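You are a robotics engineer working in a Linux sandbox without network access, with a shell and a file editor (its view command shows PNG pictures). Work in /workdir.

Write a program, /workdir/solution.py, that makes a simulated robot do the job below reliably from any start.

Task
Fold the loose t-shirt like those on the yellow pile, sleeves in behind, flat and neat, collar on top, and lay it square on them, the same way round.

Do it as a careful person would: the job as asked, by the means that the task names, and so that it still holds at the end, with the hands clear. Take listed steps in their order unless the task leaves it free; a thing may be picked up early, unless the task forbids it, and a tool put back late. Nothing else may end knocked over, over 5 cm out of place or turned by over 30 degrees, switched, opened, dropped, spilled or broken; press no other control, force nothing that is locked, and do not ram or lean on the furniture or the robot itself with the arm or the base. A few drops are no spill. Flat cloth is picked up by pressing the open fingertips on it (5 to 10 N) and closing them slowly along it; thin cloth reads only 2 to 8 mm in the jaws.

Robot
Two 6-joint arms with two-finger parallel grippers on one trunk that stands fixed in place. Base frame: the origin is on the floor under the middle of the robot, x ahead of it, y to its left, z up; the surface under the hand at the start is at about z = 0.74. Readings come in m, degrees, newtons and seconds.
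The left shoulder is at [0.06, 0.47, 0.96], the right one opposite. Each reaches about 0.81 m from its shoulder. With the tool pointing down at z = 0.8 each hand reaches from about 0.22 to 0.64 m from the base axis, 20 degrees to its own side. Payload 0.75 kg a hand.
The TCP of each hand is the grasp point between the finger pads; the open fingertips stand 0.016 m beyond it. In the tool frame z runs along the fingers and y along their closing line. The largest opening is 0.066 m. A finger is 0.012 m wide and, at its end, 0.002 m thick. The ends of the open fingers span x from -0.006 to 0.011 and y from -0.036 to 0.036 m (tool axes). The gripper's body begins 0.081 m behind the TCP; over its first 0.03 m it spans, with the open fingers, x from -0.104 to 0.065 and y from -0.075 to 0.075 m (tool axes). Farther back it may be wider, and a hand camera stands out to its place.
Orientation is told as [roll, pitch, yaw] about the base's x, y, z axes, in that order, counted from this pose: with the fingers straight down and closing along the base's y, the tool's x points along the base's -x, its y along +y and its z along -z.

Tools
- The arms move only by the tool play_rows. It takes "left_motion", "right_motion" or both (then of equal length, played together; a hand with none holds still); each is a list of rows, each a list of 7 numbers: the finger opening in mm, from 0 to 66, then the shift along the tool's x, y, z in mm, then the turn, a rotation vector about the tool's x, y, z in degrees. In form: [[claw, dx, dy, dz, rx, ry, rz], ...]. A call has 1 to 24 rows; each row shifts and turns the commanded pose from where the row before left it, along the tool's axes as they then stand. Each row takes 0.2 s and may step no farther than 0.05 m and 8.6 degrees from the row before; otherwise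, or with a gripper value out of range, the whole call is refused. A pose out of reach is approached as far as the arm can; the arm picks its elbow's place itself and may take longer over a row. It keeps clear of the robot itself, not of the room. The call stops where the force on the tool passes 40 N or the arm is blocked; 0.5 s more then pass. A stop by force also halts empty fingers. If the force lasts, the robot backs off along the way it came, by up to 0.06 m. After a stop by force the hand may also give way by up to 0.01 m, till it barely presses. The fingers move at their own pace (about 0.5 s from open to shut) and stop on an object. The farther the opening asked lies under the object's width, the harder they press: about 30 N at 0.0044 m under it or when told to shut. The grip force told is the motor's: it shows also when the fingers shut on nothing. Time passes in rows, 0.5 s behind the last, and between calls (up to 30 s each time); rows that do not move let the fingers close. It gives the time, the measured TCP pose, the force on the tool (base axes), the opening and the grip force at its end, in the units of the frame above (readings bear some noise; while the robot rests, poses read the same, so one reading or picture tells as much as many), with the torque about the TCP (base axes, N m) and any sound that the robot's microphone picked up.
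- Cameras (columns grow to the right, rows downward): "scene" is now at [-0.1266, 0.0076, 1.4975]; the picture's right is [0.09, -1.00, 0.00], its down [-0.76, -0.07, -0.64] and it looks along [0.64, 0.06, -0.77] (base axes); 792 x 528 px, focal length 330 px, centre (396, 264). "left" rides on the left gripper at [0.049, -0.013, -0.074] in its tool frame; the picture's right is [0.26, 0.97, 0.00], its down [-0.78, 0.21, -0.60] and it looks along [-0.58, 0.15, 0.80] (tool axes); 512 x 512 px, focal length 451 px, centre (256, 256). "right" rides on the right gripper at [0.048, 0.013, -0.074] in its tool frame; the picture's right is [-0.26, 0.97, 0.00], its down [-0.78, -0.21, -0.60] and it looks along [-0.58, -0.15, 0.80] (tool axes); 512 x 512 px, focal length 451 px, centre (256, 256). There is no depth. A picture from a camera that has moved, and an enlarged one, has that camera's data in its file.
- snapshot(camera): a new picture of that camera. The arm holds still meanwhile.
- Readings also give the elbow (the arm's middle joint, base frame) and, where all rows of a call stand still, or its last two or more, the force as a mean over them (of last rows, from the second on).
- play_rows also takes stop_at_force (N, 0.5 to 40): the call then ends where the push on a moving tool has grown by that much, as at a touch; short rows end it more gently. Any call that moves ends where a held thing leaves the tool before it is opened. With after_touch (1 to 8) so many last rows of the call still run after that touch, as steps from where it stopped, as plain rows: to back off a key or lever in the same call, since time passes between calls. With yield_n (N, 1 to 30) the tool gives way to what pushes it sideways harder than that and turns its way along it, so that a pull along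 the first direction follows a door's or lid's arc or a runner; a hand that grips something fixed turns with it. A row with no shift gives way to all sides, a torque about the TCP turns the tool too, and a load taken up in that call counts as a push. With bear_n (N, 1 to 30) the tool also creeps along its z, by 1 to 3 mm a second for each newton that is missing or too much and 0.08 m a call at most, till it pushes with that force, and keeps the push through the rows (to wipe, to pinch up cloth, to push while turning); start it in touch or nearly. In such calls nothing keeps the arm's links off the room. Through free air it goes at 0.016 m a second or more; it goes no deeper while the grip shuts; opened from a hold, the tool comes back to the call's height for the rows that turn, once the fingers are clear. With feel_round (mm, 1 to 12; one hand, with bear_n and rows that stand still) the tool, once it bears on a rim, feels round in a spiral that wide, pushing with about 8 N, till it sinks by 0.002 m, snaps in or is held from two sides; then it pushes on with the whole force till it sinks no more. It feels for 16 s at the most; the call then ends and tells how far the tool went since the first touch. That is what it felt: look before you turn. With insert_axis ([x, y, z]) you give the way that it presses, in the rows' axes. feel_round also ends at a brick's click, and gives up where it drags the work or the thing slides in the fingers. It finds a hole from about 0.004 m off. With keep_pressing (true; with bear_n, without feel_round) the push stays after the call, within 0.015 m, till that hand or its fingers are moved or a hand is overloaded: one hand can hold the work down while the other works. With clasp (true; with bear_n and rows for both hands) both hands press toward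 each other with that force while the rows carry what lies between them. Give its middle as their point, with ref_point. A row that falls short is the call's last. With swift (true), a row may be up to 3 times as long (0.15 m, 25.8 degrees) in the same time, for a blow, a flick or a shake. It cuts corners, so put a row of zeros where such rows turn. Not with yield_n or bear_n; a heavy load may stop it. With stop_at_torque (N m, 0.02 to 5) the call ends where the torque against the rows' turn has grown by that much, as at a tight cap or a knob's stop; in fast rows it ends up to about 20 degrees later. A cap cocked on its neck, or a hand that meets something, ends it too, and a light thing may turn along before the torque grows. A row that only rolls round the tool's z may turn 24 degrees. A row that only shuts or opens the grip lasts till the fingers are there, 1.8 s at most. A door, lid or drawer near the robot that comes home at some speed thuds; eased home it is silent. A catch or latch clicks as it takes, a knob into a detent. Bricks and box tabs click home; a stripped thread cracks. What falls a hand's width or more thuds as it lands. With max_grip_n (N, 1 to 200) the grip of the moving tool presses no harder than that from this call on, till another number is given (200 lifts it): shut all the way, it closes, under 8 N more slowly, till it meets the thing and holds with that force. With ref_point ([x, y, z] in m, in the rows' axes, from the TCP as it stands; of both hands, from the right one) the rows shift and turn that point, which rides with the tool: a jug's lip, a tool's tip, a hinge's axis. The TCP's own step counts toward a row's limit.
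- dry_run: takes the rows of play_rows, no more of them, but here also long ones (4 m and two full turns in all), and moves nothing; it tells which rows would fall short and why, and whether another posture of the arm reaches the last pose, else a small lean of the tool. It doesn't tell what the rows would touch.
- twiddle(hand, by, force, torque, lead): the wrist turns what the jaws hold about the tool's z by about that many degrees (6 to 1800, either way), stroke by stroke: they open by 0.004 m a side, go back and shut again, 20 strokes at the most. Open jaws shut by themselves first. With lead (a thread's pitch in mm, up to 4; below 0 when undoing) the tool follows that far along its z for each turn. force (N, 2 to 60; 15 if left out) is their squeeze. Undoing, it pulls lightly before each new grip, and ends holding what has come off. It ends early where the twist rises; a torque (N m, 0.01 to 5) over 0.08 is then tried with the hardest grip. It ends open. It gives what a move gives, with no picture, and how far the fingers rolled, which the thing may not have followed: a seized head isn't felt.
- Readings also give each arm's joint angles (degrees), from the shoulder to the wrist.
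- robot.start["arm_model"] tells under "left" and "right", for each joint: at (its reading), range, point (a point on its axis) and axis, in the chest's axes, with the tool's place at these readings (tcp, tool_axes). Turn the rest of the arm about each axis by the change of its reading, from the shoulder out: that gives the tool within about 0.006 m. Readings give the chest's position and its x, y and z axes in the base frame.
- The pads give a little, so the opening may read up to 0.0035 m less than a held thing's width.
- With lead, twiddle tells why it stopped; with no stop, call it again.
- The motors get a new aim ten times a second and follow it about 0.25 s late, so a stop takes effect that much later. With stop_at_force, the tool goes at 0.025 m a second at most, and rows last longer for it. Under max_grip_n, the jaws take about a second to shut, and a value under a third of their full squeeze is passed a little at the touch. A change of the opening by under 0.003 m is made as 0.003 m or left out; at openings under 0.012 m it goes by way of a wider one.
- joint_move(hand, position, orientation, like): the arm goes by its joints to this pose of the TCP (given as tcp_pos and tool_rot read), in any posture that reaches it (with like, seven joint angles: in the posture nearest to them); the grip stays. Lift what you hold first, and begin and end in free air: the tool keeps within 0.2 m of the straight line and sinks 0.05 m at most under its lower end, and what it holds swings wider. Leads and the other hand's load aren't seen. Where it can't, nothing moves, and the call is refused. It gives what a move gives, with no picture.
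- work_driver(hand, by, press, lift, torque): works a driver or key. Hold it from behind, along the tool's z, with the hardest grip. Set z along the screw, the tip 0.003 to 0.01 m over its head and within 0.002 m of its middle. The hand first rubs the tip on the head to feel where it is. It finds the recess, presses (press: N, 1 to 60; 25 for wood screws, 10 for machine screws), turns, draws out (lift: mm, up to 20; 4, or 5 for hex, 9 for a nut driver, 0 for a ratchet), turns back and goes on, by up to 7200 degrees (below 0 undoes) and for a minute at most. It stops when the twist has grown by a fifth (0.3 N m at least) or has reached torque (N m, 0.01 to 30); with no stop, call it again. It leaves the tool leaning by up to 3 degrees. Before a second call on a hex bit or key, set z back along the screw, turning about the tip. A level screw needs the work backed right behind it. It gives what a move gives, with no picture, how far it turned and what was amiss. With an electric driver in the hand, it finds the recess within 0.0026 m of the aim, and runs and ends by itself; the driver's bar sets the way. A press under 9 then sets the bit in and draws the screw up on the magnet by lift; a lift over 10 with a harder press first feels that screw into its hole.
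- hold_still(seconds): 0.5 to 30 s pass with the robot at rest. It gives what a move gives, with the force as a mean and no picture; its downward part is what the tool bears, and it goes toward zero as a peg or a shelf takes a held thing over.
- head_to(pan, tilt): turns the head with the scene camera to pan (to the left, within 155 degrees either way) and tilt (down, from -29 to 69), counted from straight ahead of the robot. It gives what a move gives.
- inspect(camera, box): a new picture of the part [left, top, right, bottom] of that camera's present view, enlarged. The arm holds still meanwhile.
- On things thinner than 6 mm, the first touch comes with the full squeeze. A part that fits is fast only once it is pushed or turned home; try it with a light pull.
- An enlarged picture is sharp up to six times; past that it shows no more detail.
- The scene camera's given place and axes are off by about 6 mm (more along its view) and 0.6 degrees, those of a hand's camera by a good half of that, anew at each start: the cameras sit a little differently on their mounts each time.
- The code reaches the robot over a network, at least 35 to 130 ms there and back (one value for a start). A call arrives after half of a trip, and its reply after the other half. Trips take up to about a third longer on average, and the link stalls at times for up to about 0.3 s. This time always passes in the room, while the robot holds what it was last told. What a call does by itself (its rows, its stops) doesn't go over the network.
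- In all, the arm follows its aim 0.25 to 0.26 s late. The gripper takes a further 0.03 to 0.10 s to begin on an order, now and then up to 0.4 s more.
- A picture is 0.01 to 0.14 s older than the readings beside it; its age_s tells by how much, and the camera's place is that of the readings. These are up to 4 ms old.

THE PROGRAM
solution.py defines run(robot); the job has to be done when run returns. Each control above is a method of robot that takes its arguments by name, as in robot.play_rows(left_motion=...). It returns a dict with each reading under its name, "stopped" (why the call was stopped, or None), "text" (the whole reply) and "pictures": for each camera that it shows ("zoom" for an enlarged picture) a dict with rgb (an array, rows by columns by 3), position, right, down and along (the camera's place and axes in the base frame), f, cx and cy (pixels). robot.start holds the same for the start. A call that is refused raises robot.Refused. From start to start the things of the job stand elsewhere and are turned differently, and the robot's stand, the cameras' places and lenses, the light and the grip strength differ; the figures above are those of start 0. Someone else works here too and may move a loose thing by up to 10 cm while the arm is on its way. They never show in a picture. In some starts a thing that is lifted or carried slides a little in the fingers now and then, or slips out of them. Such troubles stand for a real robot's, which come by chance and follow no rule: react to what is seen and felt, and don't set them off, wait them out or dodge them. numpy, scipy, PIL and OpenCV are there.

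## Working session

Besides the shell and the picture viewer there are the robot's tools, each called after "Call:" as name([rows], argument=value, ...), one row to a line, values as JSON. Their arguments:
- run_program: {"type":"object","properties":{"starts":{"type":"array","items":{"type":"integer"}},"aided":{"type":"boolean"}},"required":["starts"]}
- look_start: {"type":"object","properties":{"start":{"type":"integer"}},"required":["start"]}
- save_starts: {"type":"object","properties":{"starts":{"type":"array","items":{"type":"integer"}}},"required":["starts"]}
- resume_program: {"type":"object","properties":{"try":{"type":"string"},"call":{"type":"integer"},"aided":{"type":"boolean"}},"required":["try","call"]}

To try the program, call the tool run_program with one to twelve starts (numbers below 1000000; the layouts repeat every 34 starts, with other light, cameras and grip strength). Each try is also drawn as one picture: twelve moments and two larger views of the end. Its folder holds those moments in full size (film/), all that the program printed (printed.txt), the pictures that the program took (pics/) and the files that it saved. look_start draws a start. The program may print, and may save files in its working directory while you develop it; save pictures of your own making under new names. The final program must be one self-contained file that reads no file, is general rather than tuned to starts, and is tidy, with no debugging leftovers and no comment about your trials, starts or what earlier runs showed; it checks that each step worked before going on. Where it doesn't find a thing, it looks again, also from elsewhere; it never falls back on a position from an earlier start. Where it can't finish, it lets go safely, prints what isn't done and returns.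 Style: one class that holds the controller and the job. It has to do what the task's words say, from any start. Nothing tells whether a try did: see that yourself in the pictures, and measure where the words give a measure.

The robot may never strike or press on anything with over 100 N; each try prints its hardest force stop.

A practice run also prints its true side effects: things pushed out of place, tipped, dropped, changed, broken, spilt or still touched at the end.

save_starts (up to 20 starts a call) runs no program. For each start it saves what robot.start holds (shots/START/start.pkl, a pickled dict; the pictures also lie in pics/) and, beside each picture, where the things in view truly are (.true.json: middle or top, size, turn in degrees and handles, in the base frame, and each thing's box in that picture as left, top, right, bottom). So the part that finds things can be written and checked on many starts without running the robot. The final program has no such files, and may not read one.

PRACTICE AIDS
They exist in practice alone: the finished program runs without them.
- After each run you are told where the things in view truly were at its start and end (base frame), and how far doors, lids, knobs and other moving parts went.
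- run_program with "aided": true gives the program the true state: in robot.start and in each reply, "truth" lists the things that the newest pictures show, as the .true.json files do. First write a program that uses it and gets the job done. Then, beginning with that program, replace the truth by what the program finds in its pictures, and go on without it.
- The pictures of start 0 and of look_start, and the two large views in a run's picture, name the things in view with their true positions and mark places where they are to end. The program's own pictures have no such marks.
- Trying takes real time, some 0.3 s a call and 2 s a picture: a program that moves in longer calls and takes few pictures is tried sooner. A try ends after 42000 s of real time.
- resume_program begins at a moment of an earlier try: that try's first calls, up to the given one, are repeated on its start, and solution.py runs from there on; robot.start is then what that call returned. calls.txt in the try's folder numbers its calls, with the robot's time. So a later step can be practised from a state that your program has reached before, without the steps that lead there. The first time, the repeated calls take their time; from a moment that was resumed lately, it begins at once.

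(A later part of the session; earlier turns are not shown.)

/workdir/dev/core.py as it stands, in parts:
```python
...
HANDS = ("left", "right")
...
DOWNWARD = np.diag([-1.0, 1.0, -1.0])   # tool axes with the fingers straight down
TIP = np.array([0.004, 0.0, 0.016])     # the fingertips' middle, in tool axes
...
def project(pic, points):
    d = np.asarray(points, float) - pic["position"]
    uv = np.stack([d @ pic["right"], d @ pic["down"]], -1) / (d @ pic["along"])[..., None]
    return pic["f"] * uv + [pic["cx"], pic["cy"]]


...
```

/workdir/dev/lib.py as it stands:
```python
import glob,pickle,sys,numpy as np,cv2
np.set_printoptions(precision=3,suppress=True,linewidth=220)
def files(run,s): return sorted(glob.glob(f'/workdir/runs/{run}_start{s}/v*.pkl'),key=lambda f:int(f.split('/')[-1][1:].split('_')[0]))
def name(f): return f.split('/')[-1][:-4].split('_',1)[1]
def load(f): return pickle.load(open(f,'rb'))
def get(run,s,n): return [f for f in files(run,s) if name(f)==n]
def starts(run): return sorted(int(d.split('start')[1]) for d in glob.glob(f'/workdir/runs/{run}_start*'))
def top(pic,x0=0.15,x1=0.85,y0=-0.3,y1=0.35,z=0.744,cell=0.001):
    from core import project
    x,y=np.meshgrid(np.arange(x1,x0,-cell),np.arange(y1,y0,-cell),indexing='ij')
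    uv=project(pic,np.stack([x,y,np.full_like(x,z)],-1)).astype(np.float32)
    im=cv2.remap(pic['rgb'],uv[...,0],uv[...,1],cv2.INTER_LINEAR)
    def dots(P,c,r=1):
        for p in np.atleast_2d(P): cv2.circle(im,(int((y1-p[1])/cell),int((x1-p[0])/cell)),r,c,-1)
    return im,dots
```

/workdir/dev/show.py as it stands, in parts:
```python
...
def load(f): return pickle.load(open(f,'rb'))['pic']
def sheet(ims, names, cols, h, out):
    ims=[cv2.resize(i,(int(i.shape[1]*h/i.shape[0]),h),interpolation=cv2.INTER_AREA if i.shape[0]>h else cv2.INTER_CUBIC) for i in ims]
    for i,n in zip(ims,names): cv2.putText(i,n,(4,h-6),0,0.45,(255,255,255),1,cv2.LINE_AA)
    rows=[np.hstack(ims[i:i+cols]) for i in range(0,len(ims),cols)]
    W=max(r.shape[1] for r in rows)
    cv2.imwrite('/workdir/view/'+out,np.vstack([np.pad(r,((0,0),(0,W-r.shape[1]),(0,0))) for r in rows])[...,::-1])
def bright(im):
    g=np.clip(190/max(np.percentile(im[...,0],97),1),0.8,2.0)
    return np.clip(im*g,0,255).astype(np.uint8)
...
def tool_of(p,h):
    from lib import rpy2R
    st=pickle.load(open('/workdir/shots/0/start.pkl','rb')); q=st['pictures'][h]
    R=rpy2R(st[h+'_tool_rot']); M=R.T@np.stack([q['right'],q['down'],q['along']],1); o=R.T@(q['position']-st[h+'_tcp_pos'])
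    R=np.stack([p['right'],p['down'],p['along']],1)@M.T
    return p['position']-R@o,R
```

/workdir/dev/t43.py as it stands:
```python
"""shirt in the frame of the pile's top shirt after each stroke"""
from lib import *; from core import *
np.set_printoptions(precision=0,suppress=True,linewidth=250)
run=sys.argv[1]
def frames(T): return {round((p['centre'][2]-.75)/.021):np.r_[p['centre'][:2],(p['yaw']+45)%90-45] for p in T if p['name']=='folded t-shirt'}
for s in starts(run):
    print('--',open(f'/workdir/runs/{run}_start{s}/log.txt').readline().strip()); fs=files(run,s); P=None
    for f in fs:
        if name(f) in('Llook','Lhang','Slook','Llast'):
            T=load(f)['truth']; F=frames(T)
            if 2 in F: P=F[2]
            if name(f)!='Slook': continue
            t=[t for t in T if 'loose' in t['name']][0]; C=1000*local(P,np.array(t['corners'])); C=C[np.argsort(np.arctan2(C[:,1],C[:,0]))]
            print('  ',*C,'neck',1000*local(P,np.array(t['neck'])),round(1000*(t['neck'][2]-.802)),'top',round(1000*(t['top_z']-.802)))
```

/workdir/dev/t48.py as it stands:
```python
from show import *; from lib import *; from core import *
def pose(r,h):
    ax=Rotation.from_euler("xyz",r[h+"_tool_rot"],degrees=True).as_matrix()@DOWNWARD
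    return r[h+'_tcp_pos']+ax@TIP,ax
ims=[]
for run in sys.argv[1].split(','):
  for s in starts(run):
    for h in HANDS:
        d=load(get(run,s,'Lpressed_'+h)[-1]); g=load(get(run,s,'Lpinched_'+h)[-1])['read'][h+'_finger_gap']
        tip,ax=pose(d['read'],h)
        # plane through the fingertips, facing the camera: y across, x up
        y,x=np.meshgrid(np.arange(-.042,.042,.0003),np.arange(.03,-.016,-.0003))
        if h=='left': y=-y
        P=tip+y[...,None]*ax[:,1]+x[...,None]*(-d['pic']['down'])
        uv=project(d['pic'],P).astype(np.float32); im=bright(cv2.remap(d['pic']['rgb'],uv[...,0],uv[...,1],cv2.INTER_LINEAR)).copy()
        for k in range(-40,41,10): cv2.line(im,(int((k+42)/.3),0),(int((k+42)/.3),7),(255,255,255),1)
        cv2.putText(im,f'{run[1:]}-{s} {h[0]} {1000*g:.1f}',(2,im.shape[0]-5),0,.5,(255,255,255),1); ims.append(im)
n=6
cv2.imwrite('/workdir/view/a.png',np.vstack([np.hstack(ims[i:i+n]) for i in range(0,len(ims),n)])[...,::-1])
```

```bash
cd /workdir/dev; python3 t48.py 019; cp ../view/a.png ../view/b.png; python3 rows.py 019 320 35,36,39,41,45,46,47,48,50,51,53 Slook:0@0.40,0.18,0.82,0.16 Clook:0@0.40,0.18,0.82,0.16 6; python3 t43.py 019 | sed 's/\. */ /g; s/  */ /g'
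```

```text
-- start 2 (0 05, 0 024, 22, 6, 0 85)
 [-115 -68 ] [ 72 -86 ] [85 87 ] [-115 91 ] neck [87 -5 ] 8 top 39
-- start 18 (0 05, 0 024, 22, 6, 0 68)
 [-112 -89 ] [ 81 -94 ] [94 77 ] [-114 87 ] neck [ 79 -11 ] 15 top 41
-- start 3 (0 05, 0 024, 22, 6, 0 85)
 [-112 -84 ] [ 86 -88 ] [94 80 ] [-111 92 ] neck [88 1 ] 10 top 43
-- start 0 (0 05, 0 024, 22, 6, 0 85)
 [-115 -84 ] [ 80 -87 ] [82 94 ] [-113 94 ] neck [98 6 ] 6 top 37
-- start 4 (0 05, 0 024, 22, 6, 0 85)
 [-113 -83 ] [ 82 -86 ] [86 98 ] [-111 93 ] neck [91 -2 ] 8 top 34
-- start 13 (0 05, 0 024, 22, 6, 0 68)
 [-121 -86 ] [ 83 -88 ] [94 73 ] [-114 89 ] neck [79 -3 ] 13 top 36
-- start 12 (0 05, 0 024, 22, 6, 0 85)
 [-111 -73 ] [ 64 -91 ] [ 89 100 ] [-110 102 ] neck [85 -5 ] 8 top 39
-- start 11 (0 05, 0 024, 22, 6, 0 68)
 [-109 -92 ] [ 90 -84 ] [83 79 ] [-117 73 ] neck [82 0 ] 13 top 41
-- start 4 (0 05, 0 024, 22, 6, 0 85)
 [-107 -95 ] [ 82 -96 ] [95 79 ] [-111 82 ] neck [92 6 ] 13 top 43
-- start 15 (0 05, 0 024, 22, 6, 0 85)
 [ -77 -110 ] [101 -44 ] [ 42 114 ] [-119 58 ] neck [86 34 ] 2 top 45
-- start 15 (0 05, 0 024, 22, 6, 0 85)
-- start 3 (0 05, 0 024, 22, 6, 0 85)
 [-113 -88 ] [ 83 -88 ] [ 86 104 ] [-107 97 ] neck [89 5 ] 9 top 40Traceback (most recent call last):
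  File "/workdir/dev/t48.py", line 9, in <module>
    d=load(get(run,s,'Lpressed_'+h)[-1]); g=load(get(run,s,'Lpinched_'+h)[-1])['read'][h+'_finger_gap']
           ~~~~~~~~~~~~~~~~~~~~~~~~^^^^
IndexError: list index out of range
```

View /workdir/view/a.png

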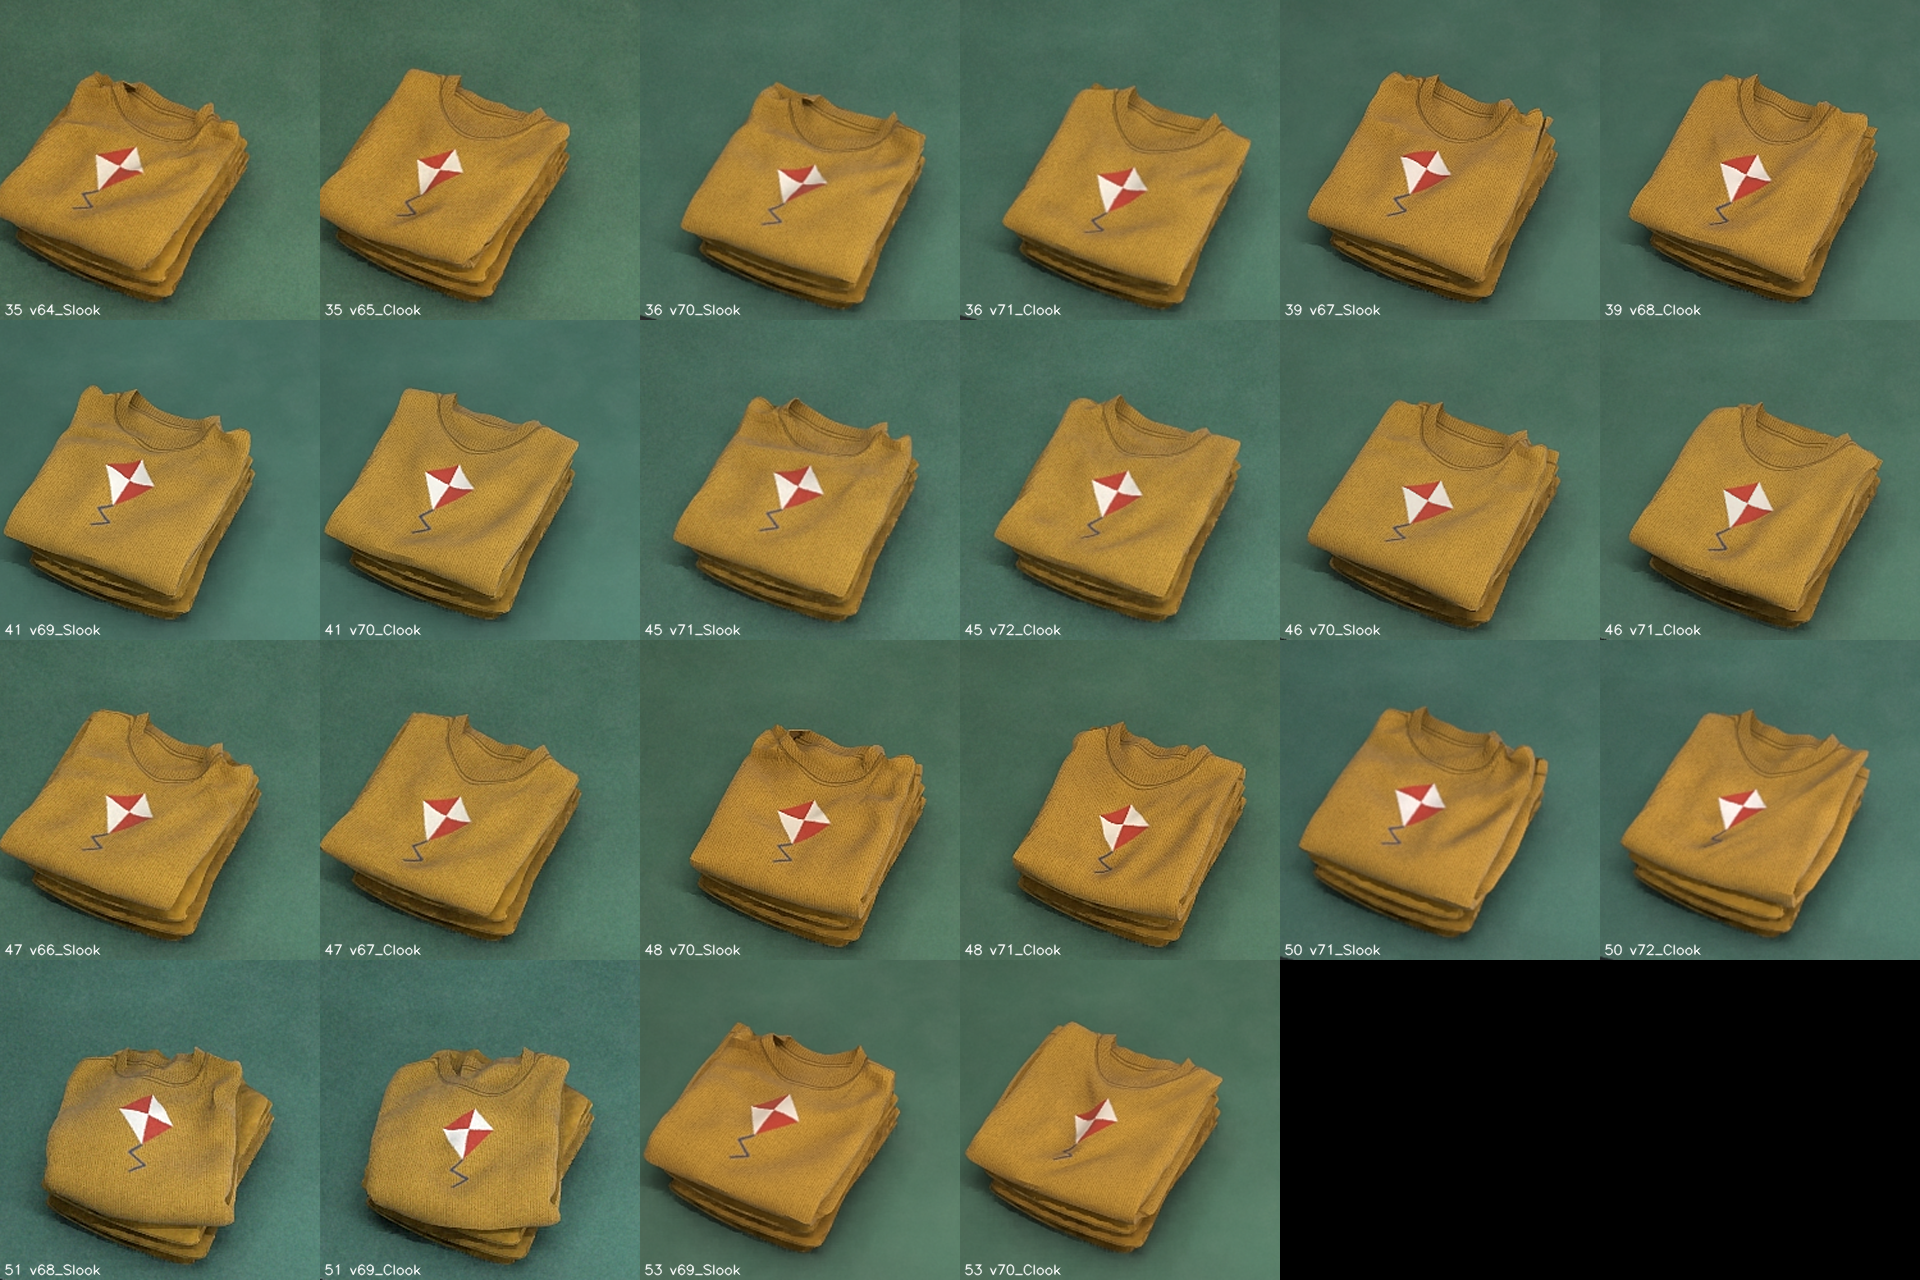

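View /workdir/view/b.png

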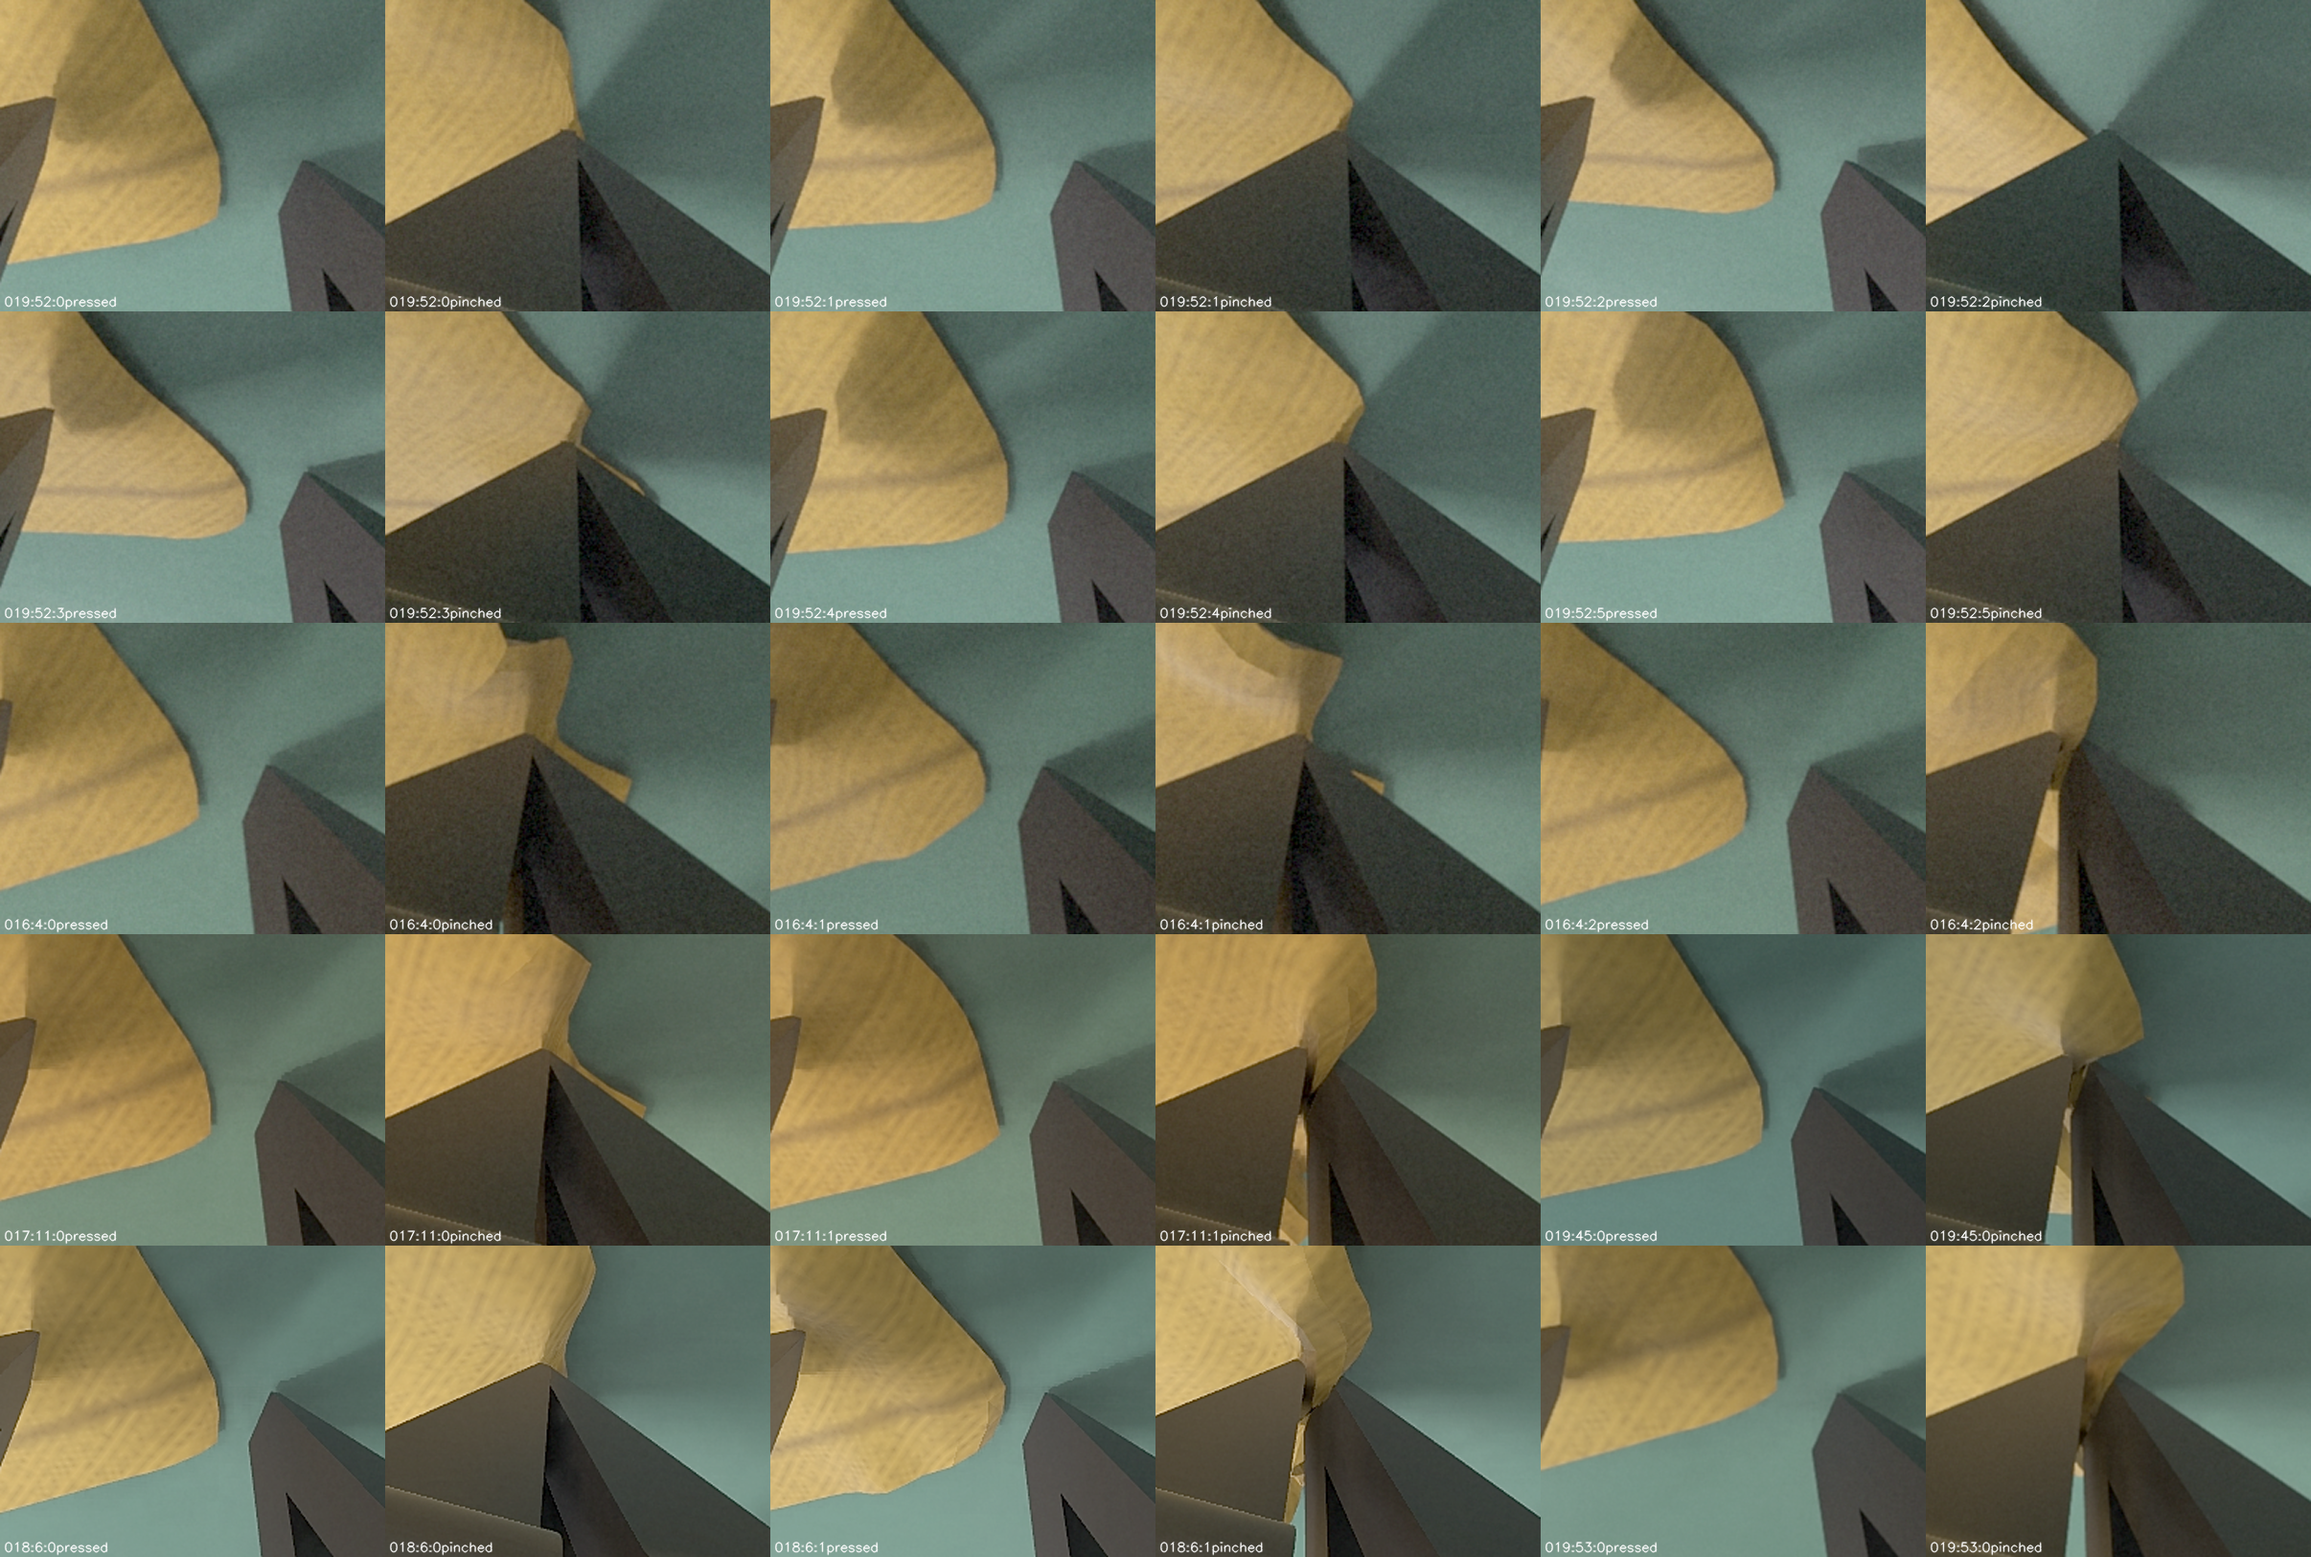

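```bash
cd /workdir/dev; sed -i "s/    for h in HANDS:/    for h in HANDS if get(run,s,'Lpinched_left') else ():/; s/^n=6/n=6; ims+=[0*ims[0]]*(-len(ims)%n)/" t48.py; python3 t48.py 019; cp ../view/a.png ../view/b.png; python3 rows.py 019 320 51 Hlook:-1@0.50,0,0.76,0.17 Llook:-1@0.435,-0.125,0.76,0.17 Lhover:-1@0.37,-0.125,0.76,0.15 Labove_left:-1 Lpressed_left:-1 Lpinched_left:-1 Llifted_left:-1 Lheld:0@0.40,-0.125,0.8,0.17 Lhang:0@0.36,-0.125,0.9,0.2 Lhang:1@0.3,0.2,0.9,0.2 Lheld:1@0.40,0.18,0.82,0.17 Llast@0.40,0.18,0.82,0.17 6; sed -i "s/if name(f) in('Llook','Lhang','Slook','Llast')/if name(f) in('Llook','Lhang','Slook','Llast','Clook')/; s/if name(f)!='Slook'/if name(f) not in('Slook','Clook')/" t43.py; python3 t43.py 019 | sed 's/\. */ /g; s/  */ /g'; sed -n '/fold_in_half/,/check_stack/p' ../runs/019_start51/log.txt | grep -v "piles\|truth\|^pile\|==\|moved" | cut -c1-170 | grep -v "^  #" | sed 's/np.float64//g'
```

```text
-- start 2 (0 05, 0 024, 22, 6, 0 85)
 [-115 -68 ] [ 72 -86 ] [85 87 ] [-115 91 ] neck [87 -5 ] 8 top 39
 [-105 -76 ] [ 78 -96 ] [83 91 ] [-114 91 ] neck [87 -5 ] 8 top 35
-- start 18 (0 05, 0 024, 22, 6, 0 68)
 [-112 -89 ] [ 81 -94 ] [94 77 ] [-114 87 ] neck [ 79 -11 ] 15 top 41
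 [-113 -90 ] [ 80 -96 ] [91 81 ] [-112 86 ] neck [ 79 -11 ] 13 top 31
-- start 3 (0 05, 0 024, 22, 6, 0 85)
 [-112 -84 ] [ 86 -88 ] [94 80 ] [-111 92 ] neck [88 1 ] 10 top 43
 [-112 -87 ] [ 86 -90 ] [93 84 ] [-113 88 ] neck [85 1 ] 7 top 42
-- start 0 (0 05, 0 024, 22, 6, 0 85)
 [-115 -84 ] [ 80 -87 ] [82 94 ] [-113 94 ] neck [98 6 ] 6 top 37
 [-116 -84 ] [ 84 -96 ] [ 86 100 ] [-112 93 ] neck [97 5 ] 5 top 29
-- start 4 (0 05, 0 024, 22, 6, 0 85)
 [-113 -83 ] [ 82 -86 ] [86 98 ] [-111 93 ] neck [91 -2 ] 8 top 34
 [-114 -83 ] [ 84 -94 ] [ 85 100 ] [-110 93 ] neck [92 -1 ] 7 top 30
-- start 13 (0 05, 0 024, 22, 6, 0 68)
 [-121 -86 ] [ 83 -88 ] [94 73 ] [-114 89 ] neck [79 -3 ] 13 top 36
 [-121 -86 ] [ 79 -97 ] [95 73 ] [-113 89 ] neck [80 -4 ] 13 top 29
-- start 12 (0 05, 0 024, 22, 6, 0 85)
 [-111 -73 ] [ 64 -91 ] [ 89 100 ] [-110 102 ] neck [85 -5 ] 8 top 39
 [-116 -74 ] [ 64 -96 ] [ 88 100 ] [-112 99 ] neck [83 -6 ] 8 top 28
-- start 11 (0 05, 0 024, 22, 6, 0 68)
 [-109 -92 ] [ 90 -84 ] [83 79 ] [-117 73 ] neck [82 0 ] 13 top 41
 [-110 -92 ] [ 90 -88 ] [83 83 ] [-116 72 ] neck [82 1 ] 10 top 35
-- start 4 (0 05, 0 024, 22, 6, 0 85)
 [-107 -95 ] [ 82 -96 ] [95 79 ] [-111 82 ] neck [92 6 ] 13 top 43
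 [-98 -94 ] [ 94 -92 ] [96 78 ] [-109 81 ] neck [90 -0 ] 11 top 32
-- start 15 (0 05, 0 024, 22, 6, 0 85)
 [ -77 -110 ] [101 -44 ] [ 42 114 ] [-119 58 ] neck [86 34 ] 2 top 45
 [ -74 -114 ] [104 -56 ] [ 35 112 ] [-127 51 ] neck [77 32 ] 4 top 36
-- start 15 (0 05, 0 024, 22, 6, 0 85)
-- start 3 (0 05, 0 024, 22, 6, 0 85)
 [-113 -88 ] [ 83 -88 ] [ 86 104 ] [-107 97 ] neck [89 5 ] 9 top 40
 [-107 -87 ] [ 88 -95 ] [ 88 103 ] [-104 97 ] neck [88 -3 ] 11 top 32
#### step fold_in_half
folded [ 0.376  0.031 86.958] [-216.9   85.1 -212.3  -85.1  217.5  -89.7  211.7   89.7]
bring [-0.126  0.033 86.958]
folded [0.493 0.011 2.916] [-215.4   75.9 -209.4  -75.7  221.   -90.   203.8   89.8]
bring [-0.009  0.013  2.916]
aim left 49 [ 3.  22.7] [-3.  28.8] 1.0
tips left 0.00600000000000004 [-1.754  3.916  0.   ]
aim right 70 [10.  10.3] [1.8 8.5] 1.0
tips right -0.00499999999999997 [1.842 7.103 0.   ]
drawn 0.2257576040023034 ((-0.08808658573919344), (0.1561640730472392), (-0.005868010294224124))
length ((-0.0789324084088107), (0.1463770199298547), (-0.00637845482500788)) 0.2350964814560499
folded [0.523 0.005 5.354] [-108.9   87.5 -104.7  -87.5  107.2  -90.9  106.4   90.9]
#### step lay_on_pile
folded [0.523 0.005 5.293] [-108.6   87.6 -105.   -87.6  107.   -90.8  106.6   90.9]
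bring [   0.09     0.138 -174.707]
folded [  0.444  -0.1   177.86 ] [-121.9   85.8 -117.4  -85.8  122.2  -93.5  117.1   93.5]
bring [ 0.011  0.033 -2.14 ]
folded [  0.433  -0.13  180.893] [-123.3   86.  -115.3  -85.9  123.6  -94.3  115.    94.3]
bring [-0.001  0.002  0.893]
bring pile [-0.007  0.299  8.527]
top 0.05391492813096632
bring pile [-0.001  0.007  1.548]
corner left 27 91
corner right 34 -97
aim left 42 [ -4.  -11.2] [-5.8 -7.3] 1.0
tips left -0.034999999999999996 [-15.868 -33.536   0.   ]
aim right 87 [-7.  13.8] [-5.1 20.9] 1.0
tips right -0.01699999999999998 [-4.283 18.816  0.   ]
lift check 136 -40
miss [-34.2 -12.4] False [ 4.1 27.1] -27
miss [-35.8   6.7] False [18.6 29.9] -1
lead [ 4. 34.] 33
miss [-24.    7.3] False [13.4 17.7] 4
lead [14.7 44.7] 33
miss [-13.1   7.4] False [8.2 4.9] 8
lead [21.2 48.6] 33
miss [-7.4  8.1] False [ 3.1 -1.2] 10
felt [75.3 69.1]
#### step check_stack
```

View /workdir/view/a.png

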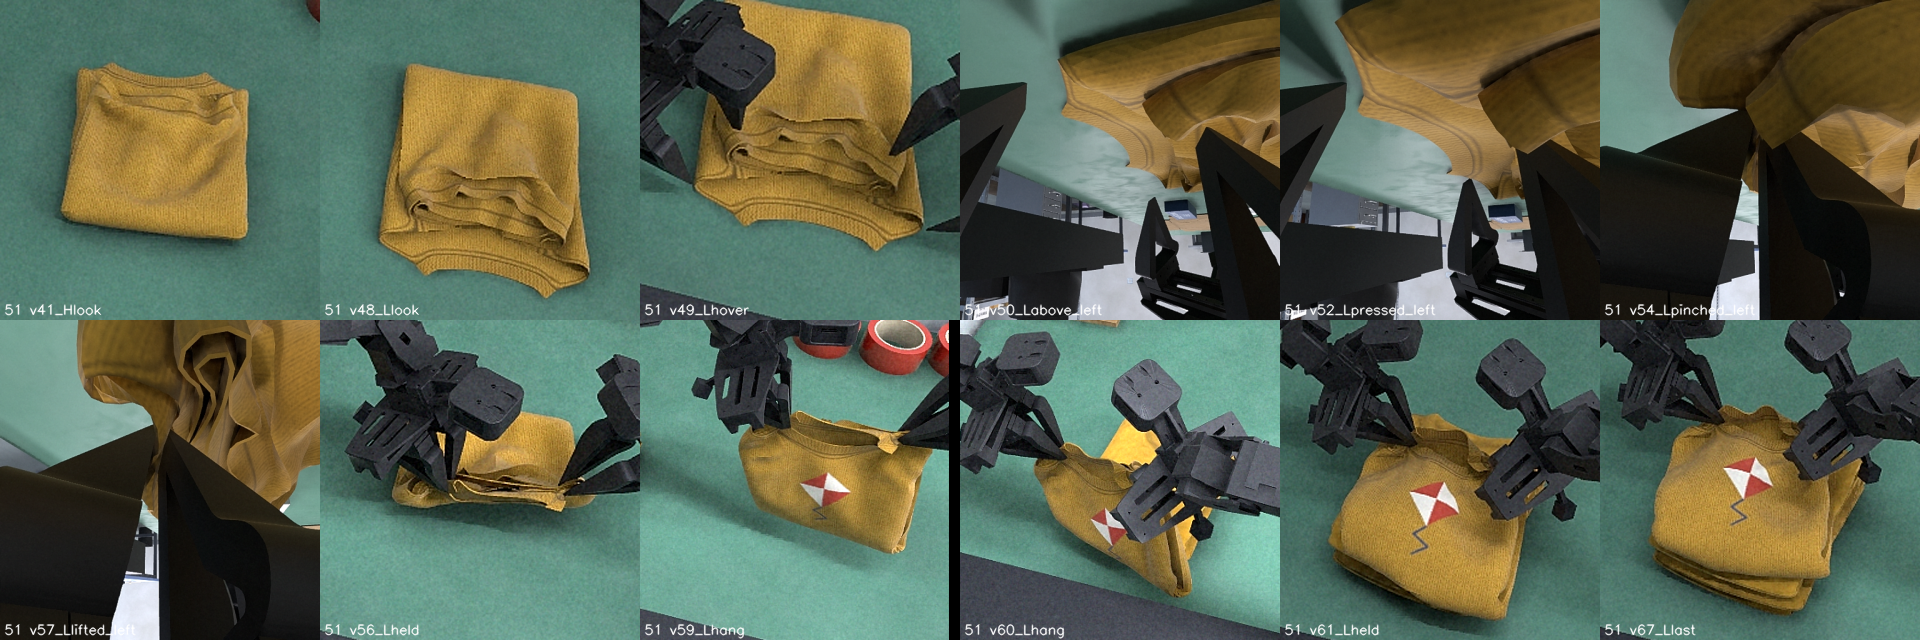

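View /workdir/view/b.png

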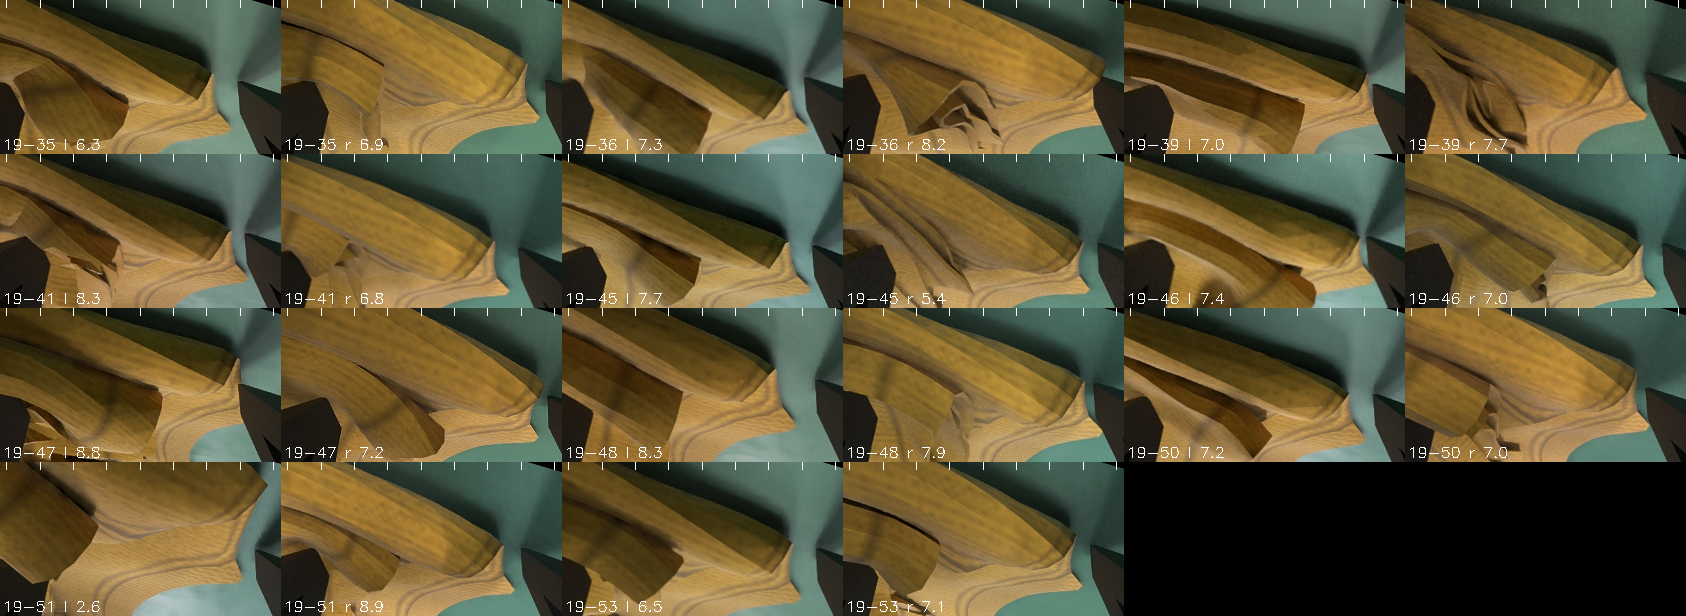

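```bash
cd /workdir/dev; sed -n '/^corner left/,/lift check/p' ../runs/019_start51/log.txt | grep -v "piles\|truth\|^pile" | cut -c1-220;  sed -n '/^corner left/,/lift check/p' ../runs/019_start41/log.txt | grep -v "piles\|truth\|^pile" | cut -c1-220; for s in 35 36 39 41 45 46 47 48 50 51 53; do echo $s $(grep -h "^tips" ../runs/019_start$s/log.txt | awk '{printf "%.0f ", 1000*$3}') "|" $(sed -n '/fold_in_half/,$p' ../runs/019_start$s/log.txt| grep -h "^aim" | sed 's/.*\] \[/[/; s/  */ /g'); done
cat > t53.py <<'E'
from show import *; from lib import *; from core import *
def pose(r,h):
    ax=Rotation.from_euler("xyz",r[h+"_tool_rot"],degrees=True).as_matrix()@DOWNWARD
    return r[h+'_tcp_pos']+ax@TIP,ax
ims=[];names=[]
for a in sys.argv[1:]:
    run,s=a.split(':'); s=int(s); fs=files(run,s); ab=get(run,s,'Labove_left')[0]; d=load(fs[fs.index(ab)-1]); p=d['pic']; im=bright(p['rgb']).copy(); k=3
    c=np.mean([pose(d['read'],h)[0] for h in HANDS],0); u,v=project(p,c).astype(int); r=int(.14*p['f']/np.linalg.norm(p['position']-c))
    for h in HANDS:
        t,ax=pose(d['read'],h); g=d['read'][h+'_finger_gap']
        for sg in (-1,1): cv2.circle(im,tuple(project(p,t+sg*g/2*ax[:,1]).astype(int).tolist()),2,(255,0,0),-1)
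    ims.append(im[v-r:v+r,u-r:u+r]); names.append(a); ims.append(bright(load(ab)['pic']['rgb'])); names.append(a)
sheet(ims,names,4,480,'a.png')
E
python3 t53.py 019:51 019:41 019:53 018:8
```

```text
corner left 27 91
corner right 34 -97
  #102 n=15 l:[ 0.347 -0.044  0.779] e=[0 5 2] F=[-4  5  2] g=66.0 r:[ 0.356 -0.207  0.783] e=[-4  3  6] F=[-4 -2  2] g=66.0 
== v49 Lhover call=103 t=180 real=3557
moved 0 804
aim left 42 [ -4.  -11.2] [-5.8 -7.3] 1.0
tips left -0.034999999999999996 [-15.868 -33.536   0.   ]
aim right 87 [-7.  13.8] [-5.1 20.9] 1.0
tips right -0.01699999999999998 [-4.283 18.816  0.   ]
  #106 n=5 l:[ 0.335 -0.084  0.757] e=[ 5 -2 22] F=[-5 16 20] g=66.0 r:[ 0.354 -0.196  0.758] e=[ 3  5 19] F=[ -9 -16  34] g=66.0 
  #109 n=14 l:[ 0.353 -0.095  0.757] e=[-1 -5 11] F=[-4  3  8] g=2.6 r:[ 0.373 -0.186  0.759] e=[0 6 8] F=[-4 -1  7] g=8.9 
  #112 n=6 l:[ 0.366 -0.085  0.822] e=[ -7   5 -29] F=[ 0 -1 -3] g=2.6 r:[ 0.384 -0.189  0.84 ] e=[ -8   3 -11] F=[-1  0 -4] g=8.2 
== v56 Lheld call=113 t=194 real=4238
lift check 136 -40
corner left 23 89
corner right 26 -92
  #109 n=15 l:[ 0.352 -0.024  0.779] e=[0 3 2] F=[-4  6  2] g=63.4 r:[ 0.338 -0.177  0.782] e=[-4  2  5] F=[-5 -2  2] g=65.2 
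== v53 Lhover call=110 t=153 real=2839
moved 0 811
aim left 58 [ 7.6 15.2] [13.2  8.2] 1.0
tips left -0.005999999999999971 [  4.038 -10.815   0.   ]
aim right 56 [  5.3 -18. ] [  8.4 -18. ] 1.0
tips right -0.002999999999999968 [0.585 5.462 0.   ]
  #113 n=5 l:[ 0.351 -0.029  0.747] e=[ 4 -2 11] F=[2 1 6] g=63.4 r:[ 0.337 -0.172  0.748] e=[2 5 9] F=[-3 -6 12] g=65.9 
  #116 n=14 l:[ 0.368 -0.042  0.749] e=[ 0 -5 13] F=[-5  6  7] g=8.3 r:[ 0.357 -0.163  0.749] e=[-1  7  9] F=[-6 -2  9] g=6.8 
  #119 n=6 l:[ 0.381 -0.036  0.829] e=[ -8   2 -22] F=[-1  0 -3] g=7.9 r:[ 0.37  -0.169  0.841] e=[ -8   1 -10] F=[-1  2 -4] g=6.8 
== v60 Lheld call=120 t=162 real=3102
lift check 97 -38
35 -8 3 -15 -4 | [ 6.2 -7.2] 1.0 [ 4.7 -9. ] 1.0 [13.8 -1.8] 1.0 [ 9.6 -17.6] 1.0
36 -9 -22 -13 -10 | [-9.9 24.4] 1.0 [-17.6 -5.6] 1.0 [-5.7 5.7] 1.0 [ -2.3 -12.3] 1.0
39 -12 -2 -11 -8 | [-10. 10.8] 1.0 [-10.5 -9. ] 1.0 [ 6.5 14. ] 1.0 [ -6.2 -14.9] 1.0
41 -5 2 -6 -3 | [5.6 0.7] 1.0 [ 3. -9.] 1.0 [13.2 8.2] 1.0 [ 8.4 -18. ] 1.0
45 -4 -8 -2 -10 | [-1. 11.] 1.0 [0.3 6.8] 1.0 [ 9.1 21.3] 1.0 [-0.62 0.772] 1.0
46 -1 -7 -9 -10 | [-3.8 12.8] 1.0 [-8.8 5.1] 1.0 [1.6 4.4] 1.0 [-8.8 3.3] 1.0
47 -27 -1 -14 -10 | [-18.5 -6.9] 1.0 [-3.4 -5.4] 1.0 [ 3.8 14. ] 1.0 [ -1.1 -13.5] 1.0
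48 8 -16 8 -14 | [24.5 11. ] 1.0 [13. 8.2] 1.0 [19.6 6.1] 1.0 [21. 1.9] 1.0
50 -10 0 -21 -7 | [-4.7 -9. ] 1.0 [-18.2 -14.8] 1.0 [ -8.1 -15.7] 1.0 [ -4.5 -30.7] 1.0
51 6 -5 -35 -17 | [-3. 28.8] 1.0 [1.8 8.5] 1.0 [-5.8 -7.3] 1.0 [-5.1 20.9] 1.0
53 -1 0 -11 -7 | [3.4 2.9] 1.0 [ -2.9 -17. ] 1.0 [ -0.6 -11.4] 1.0 [ 1.3 -15.4] 1.0
```

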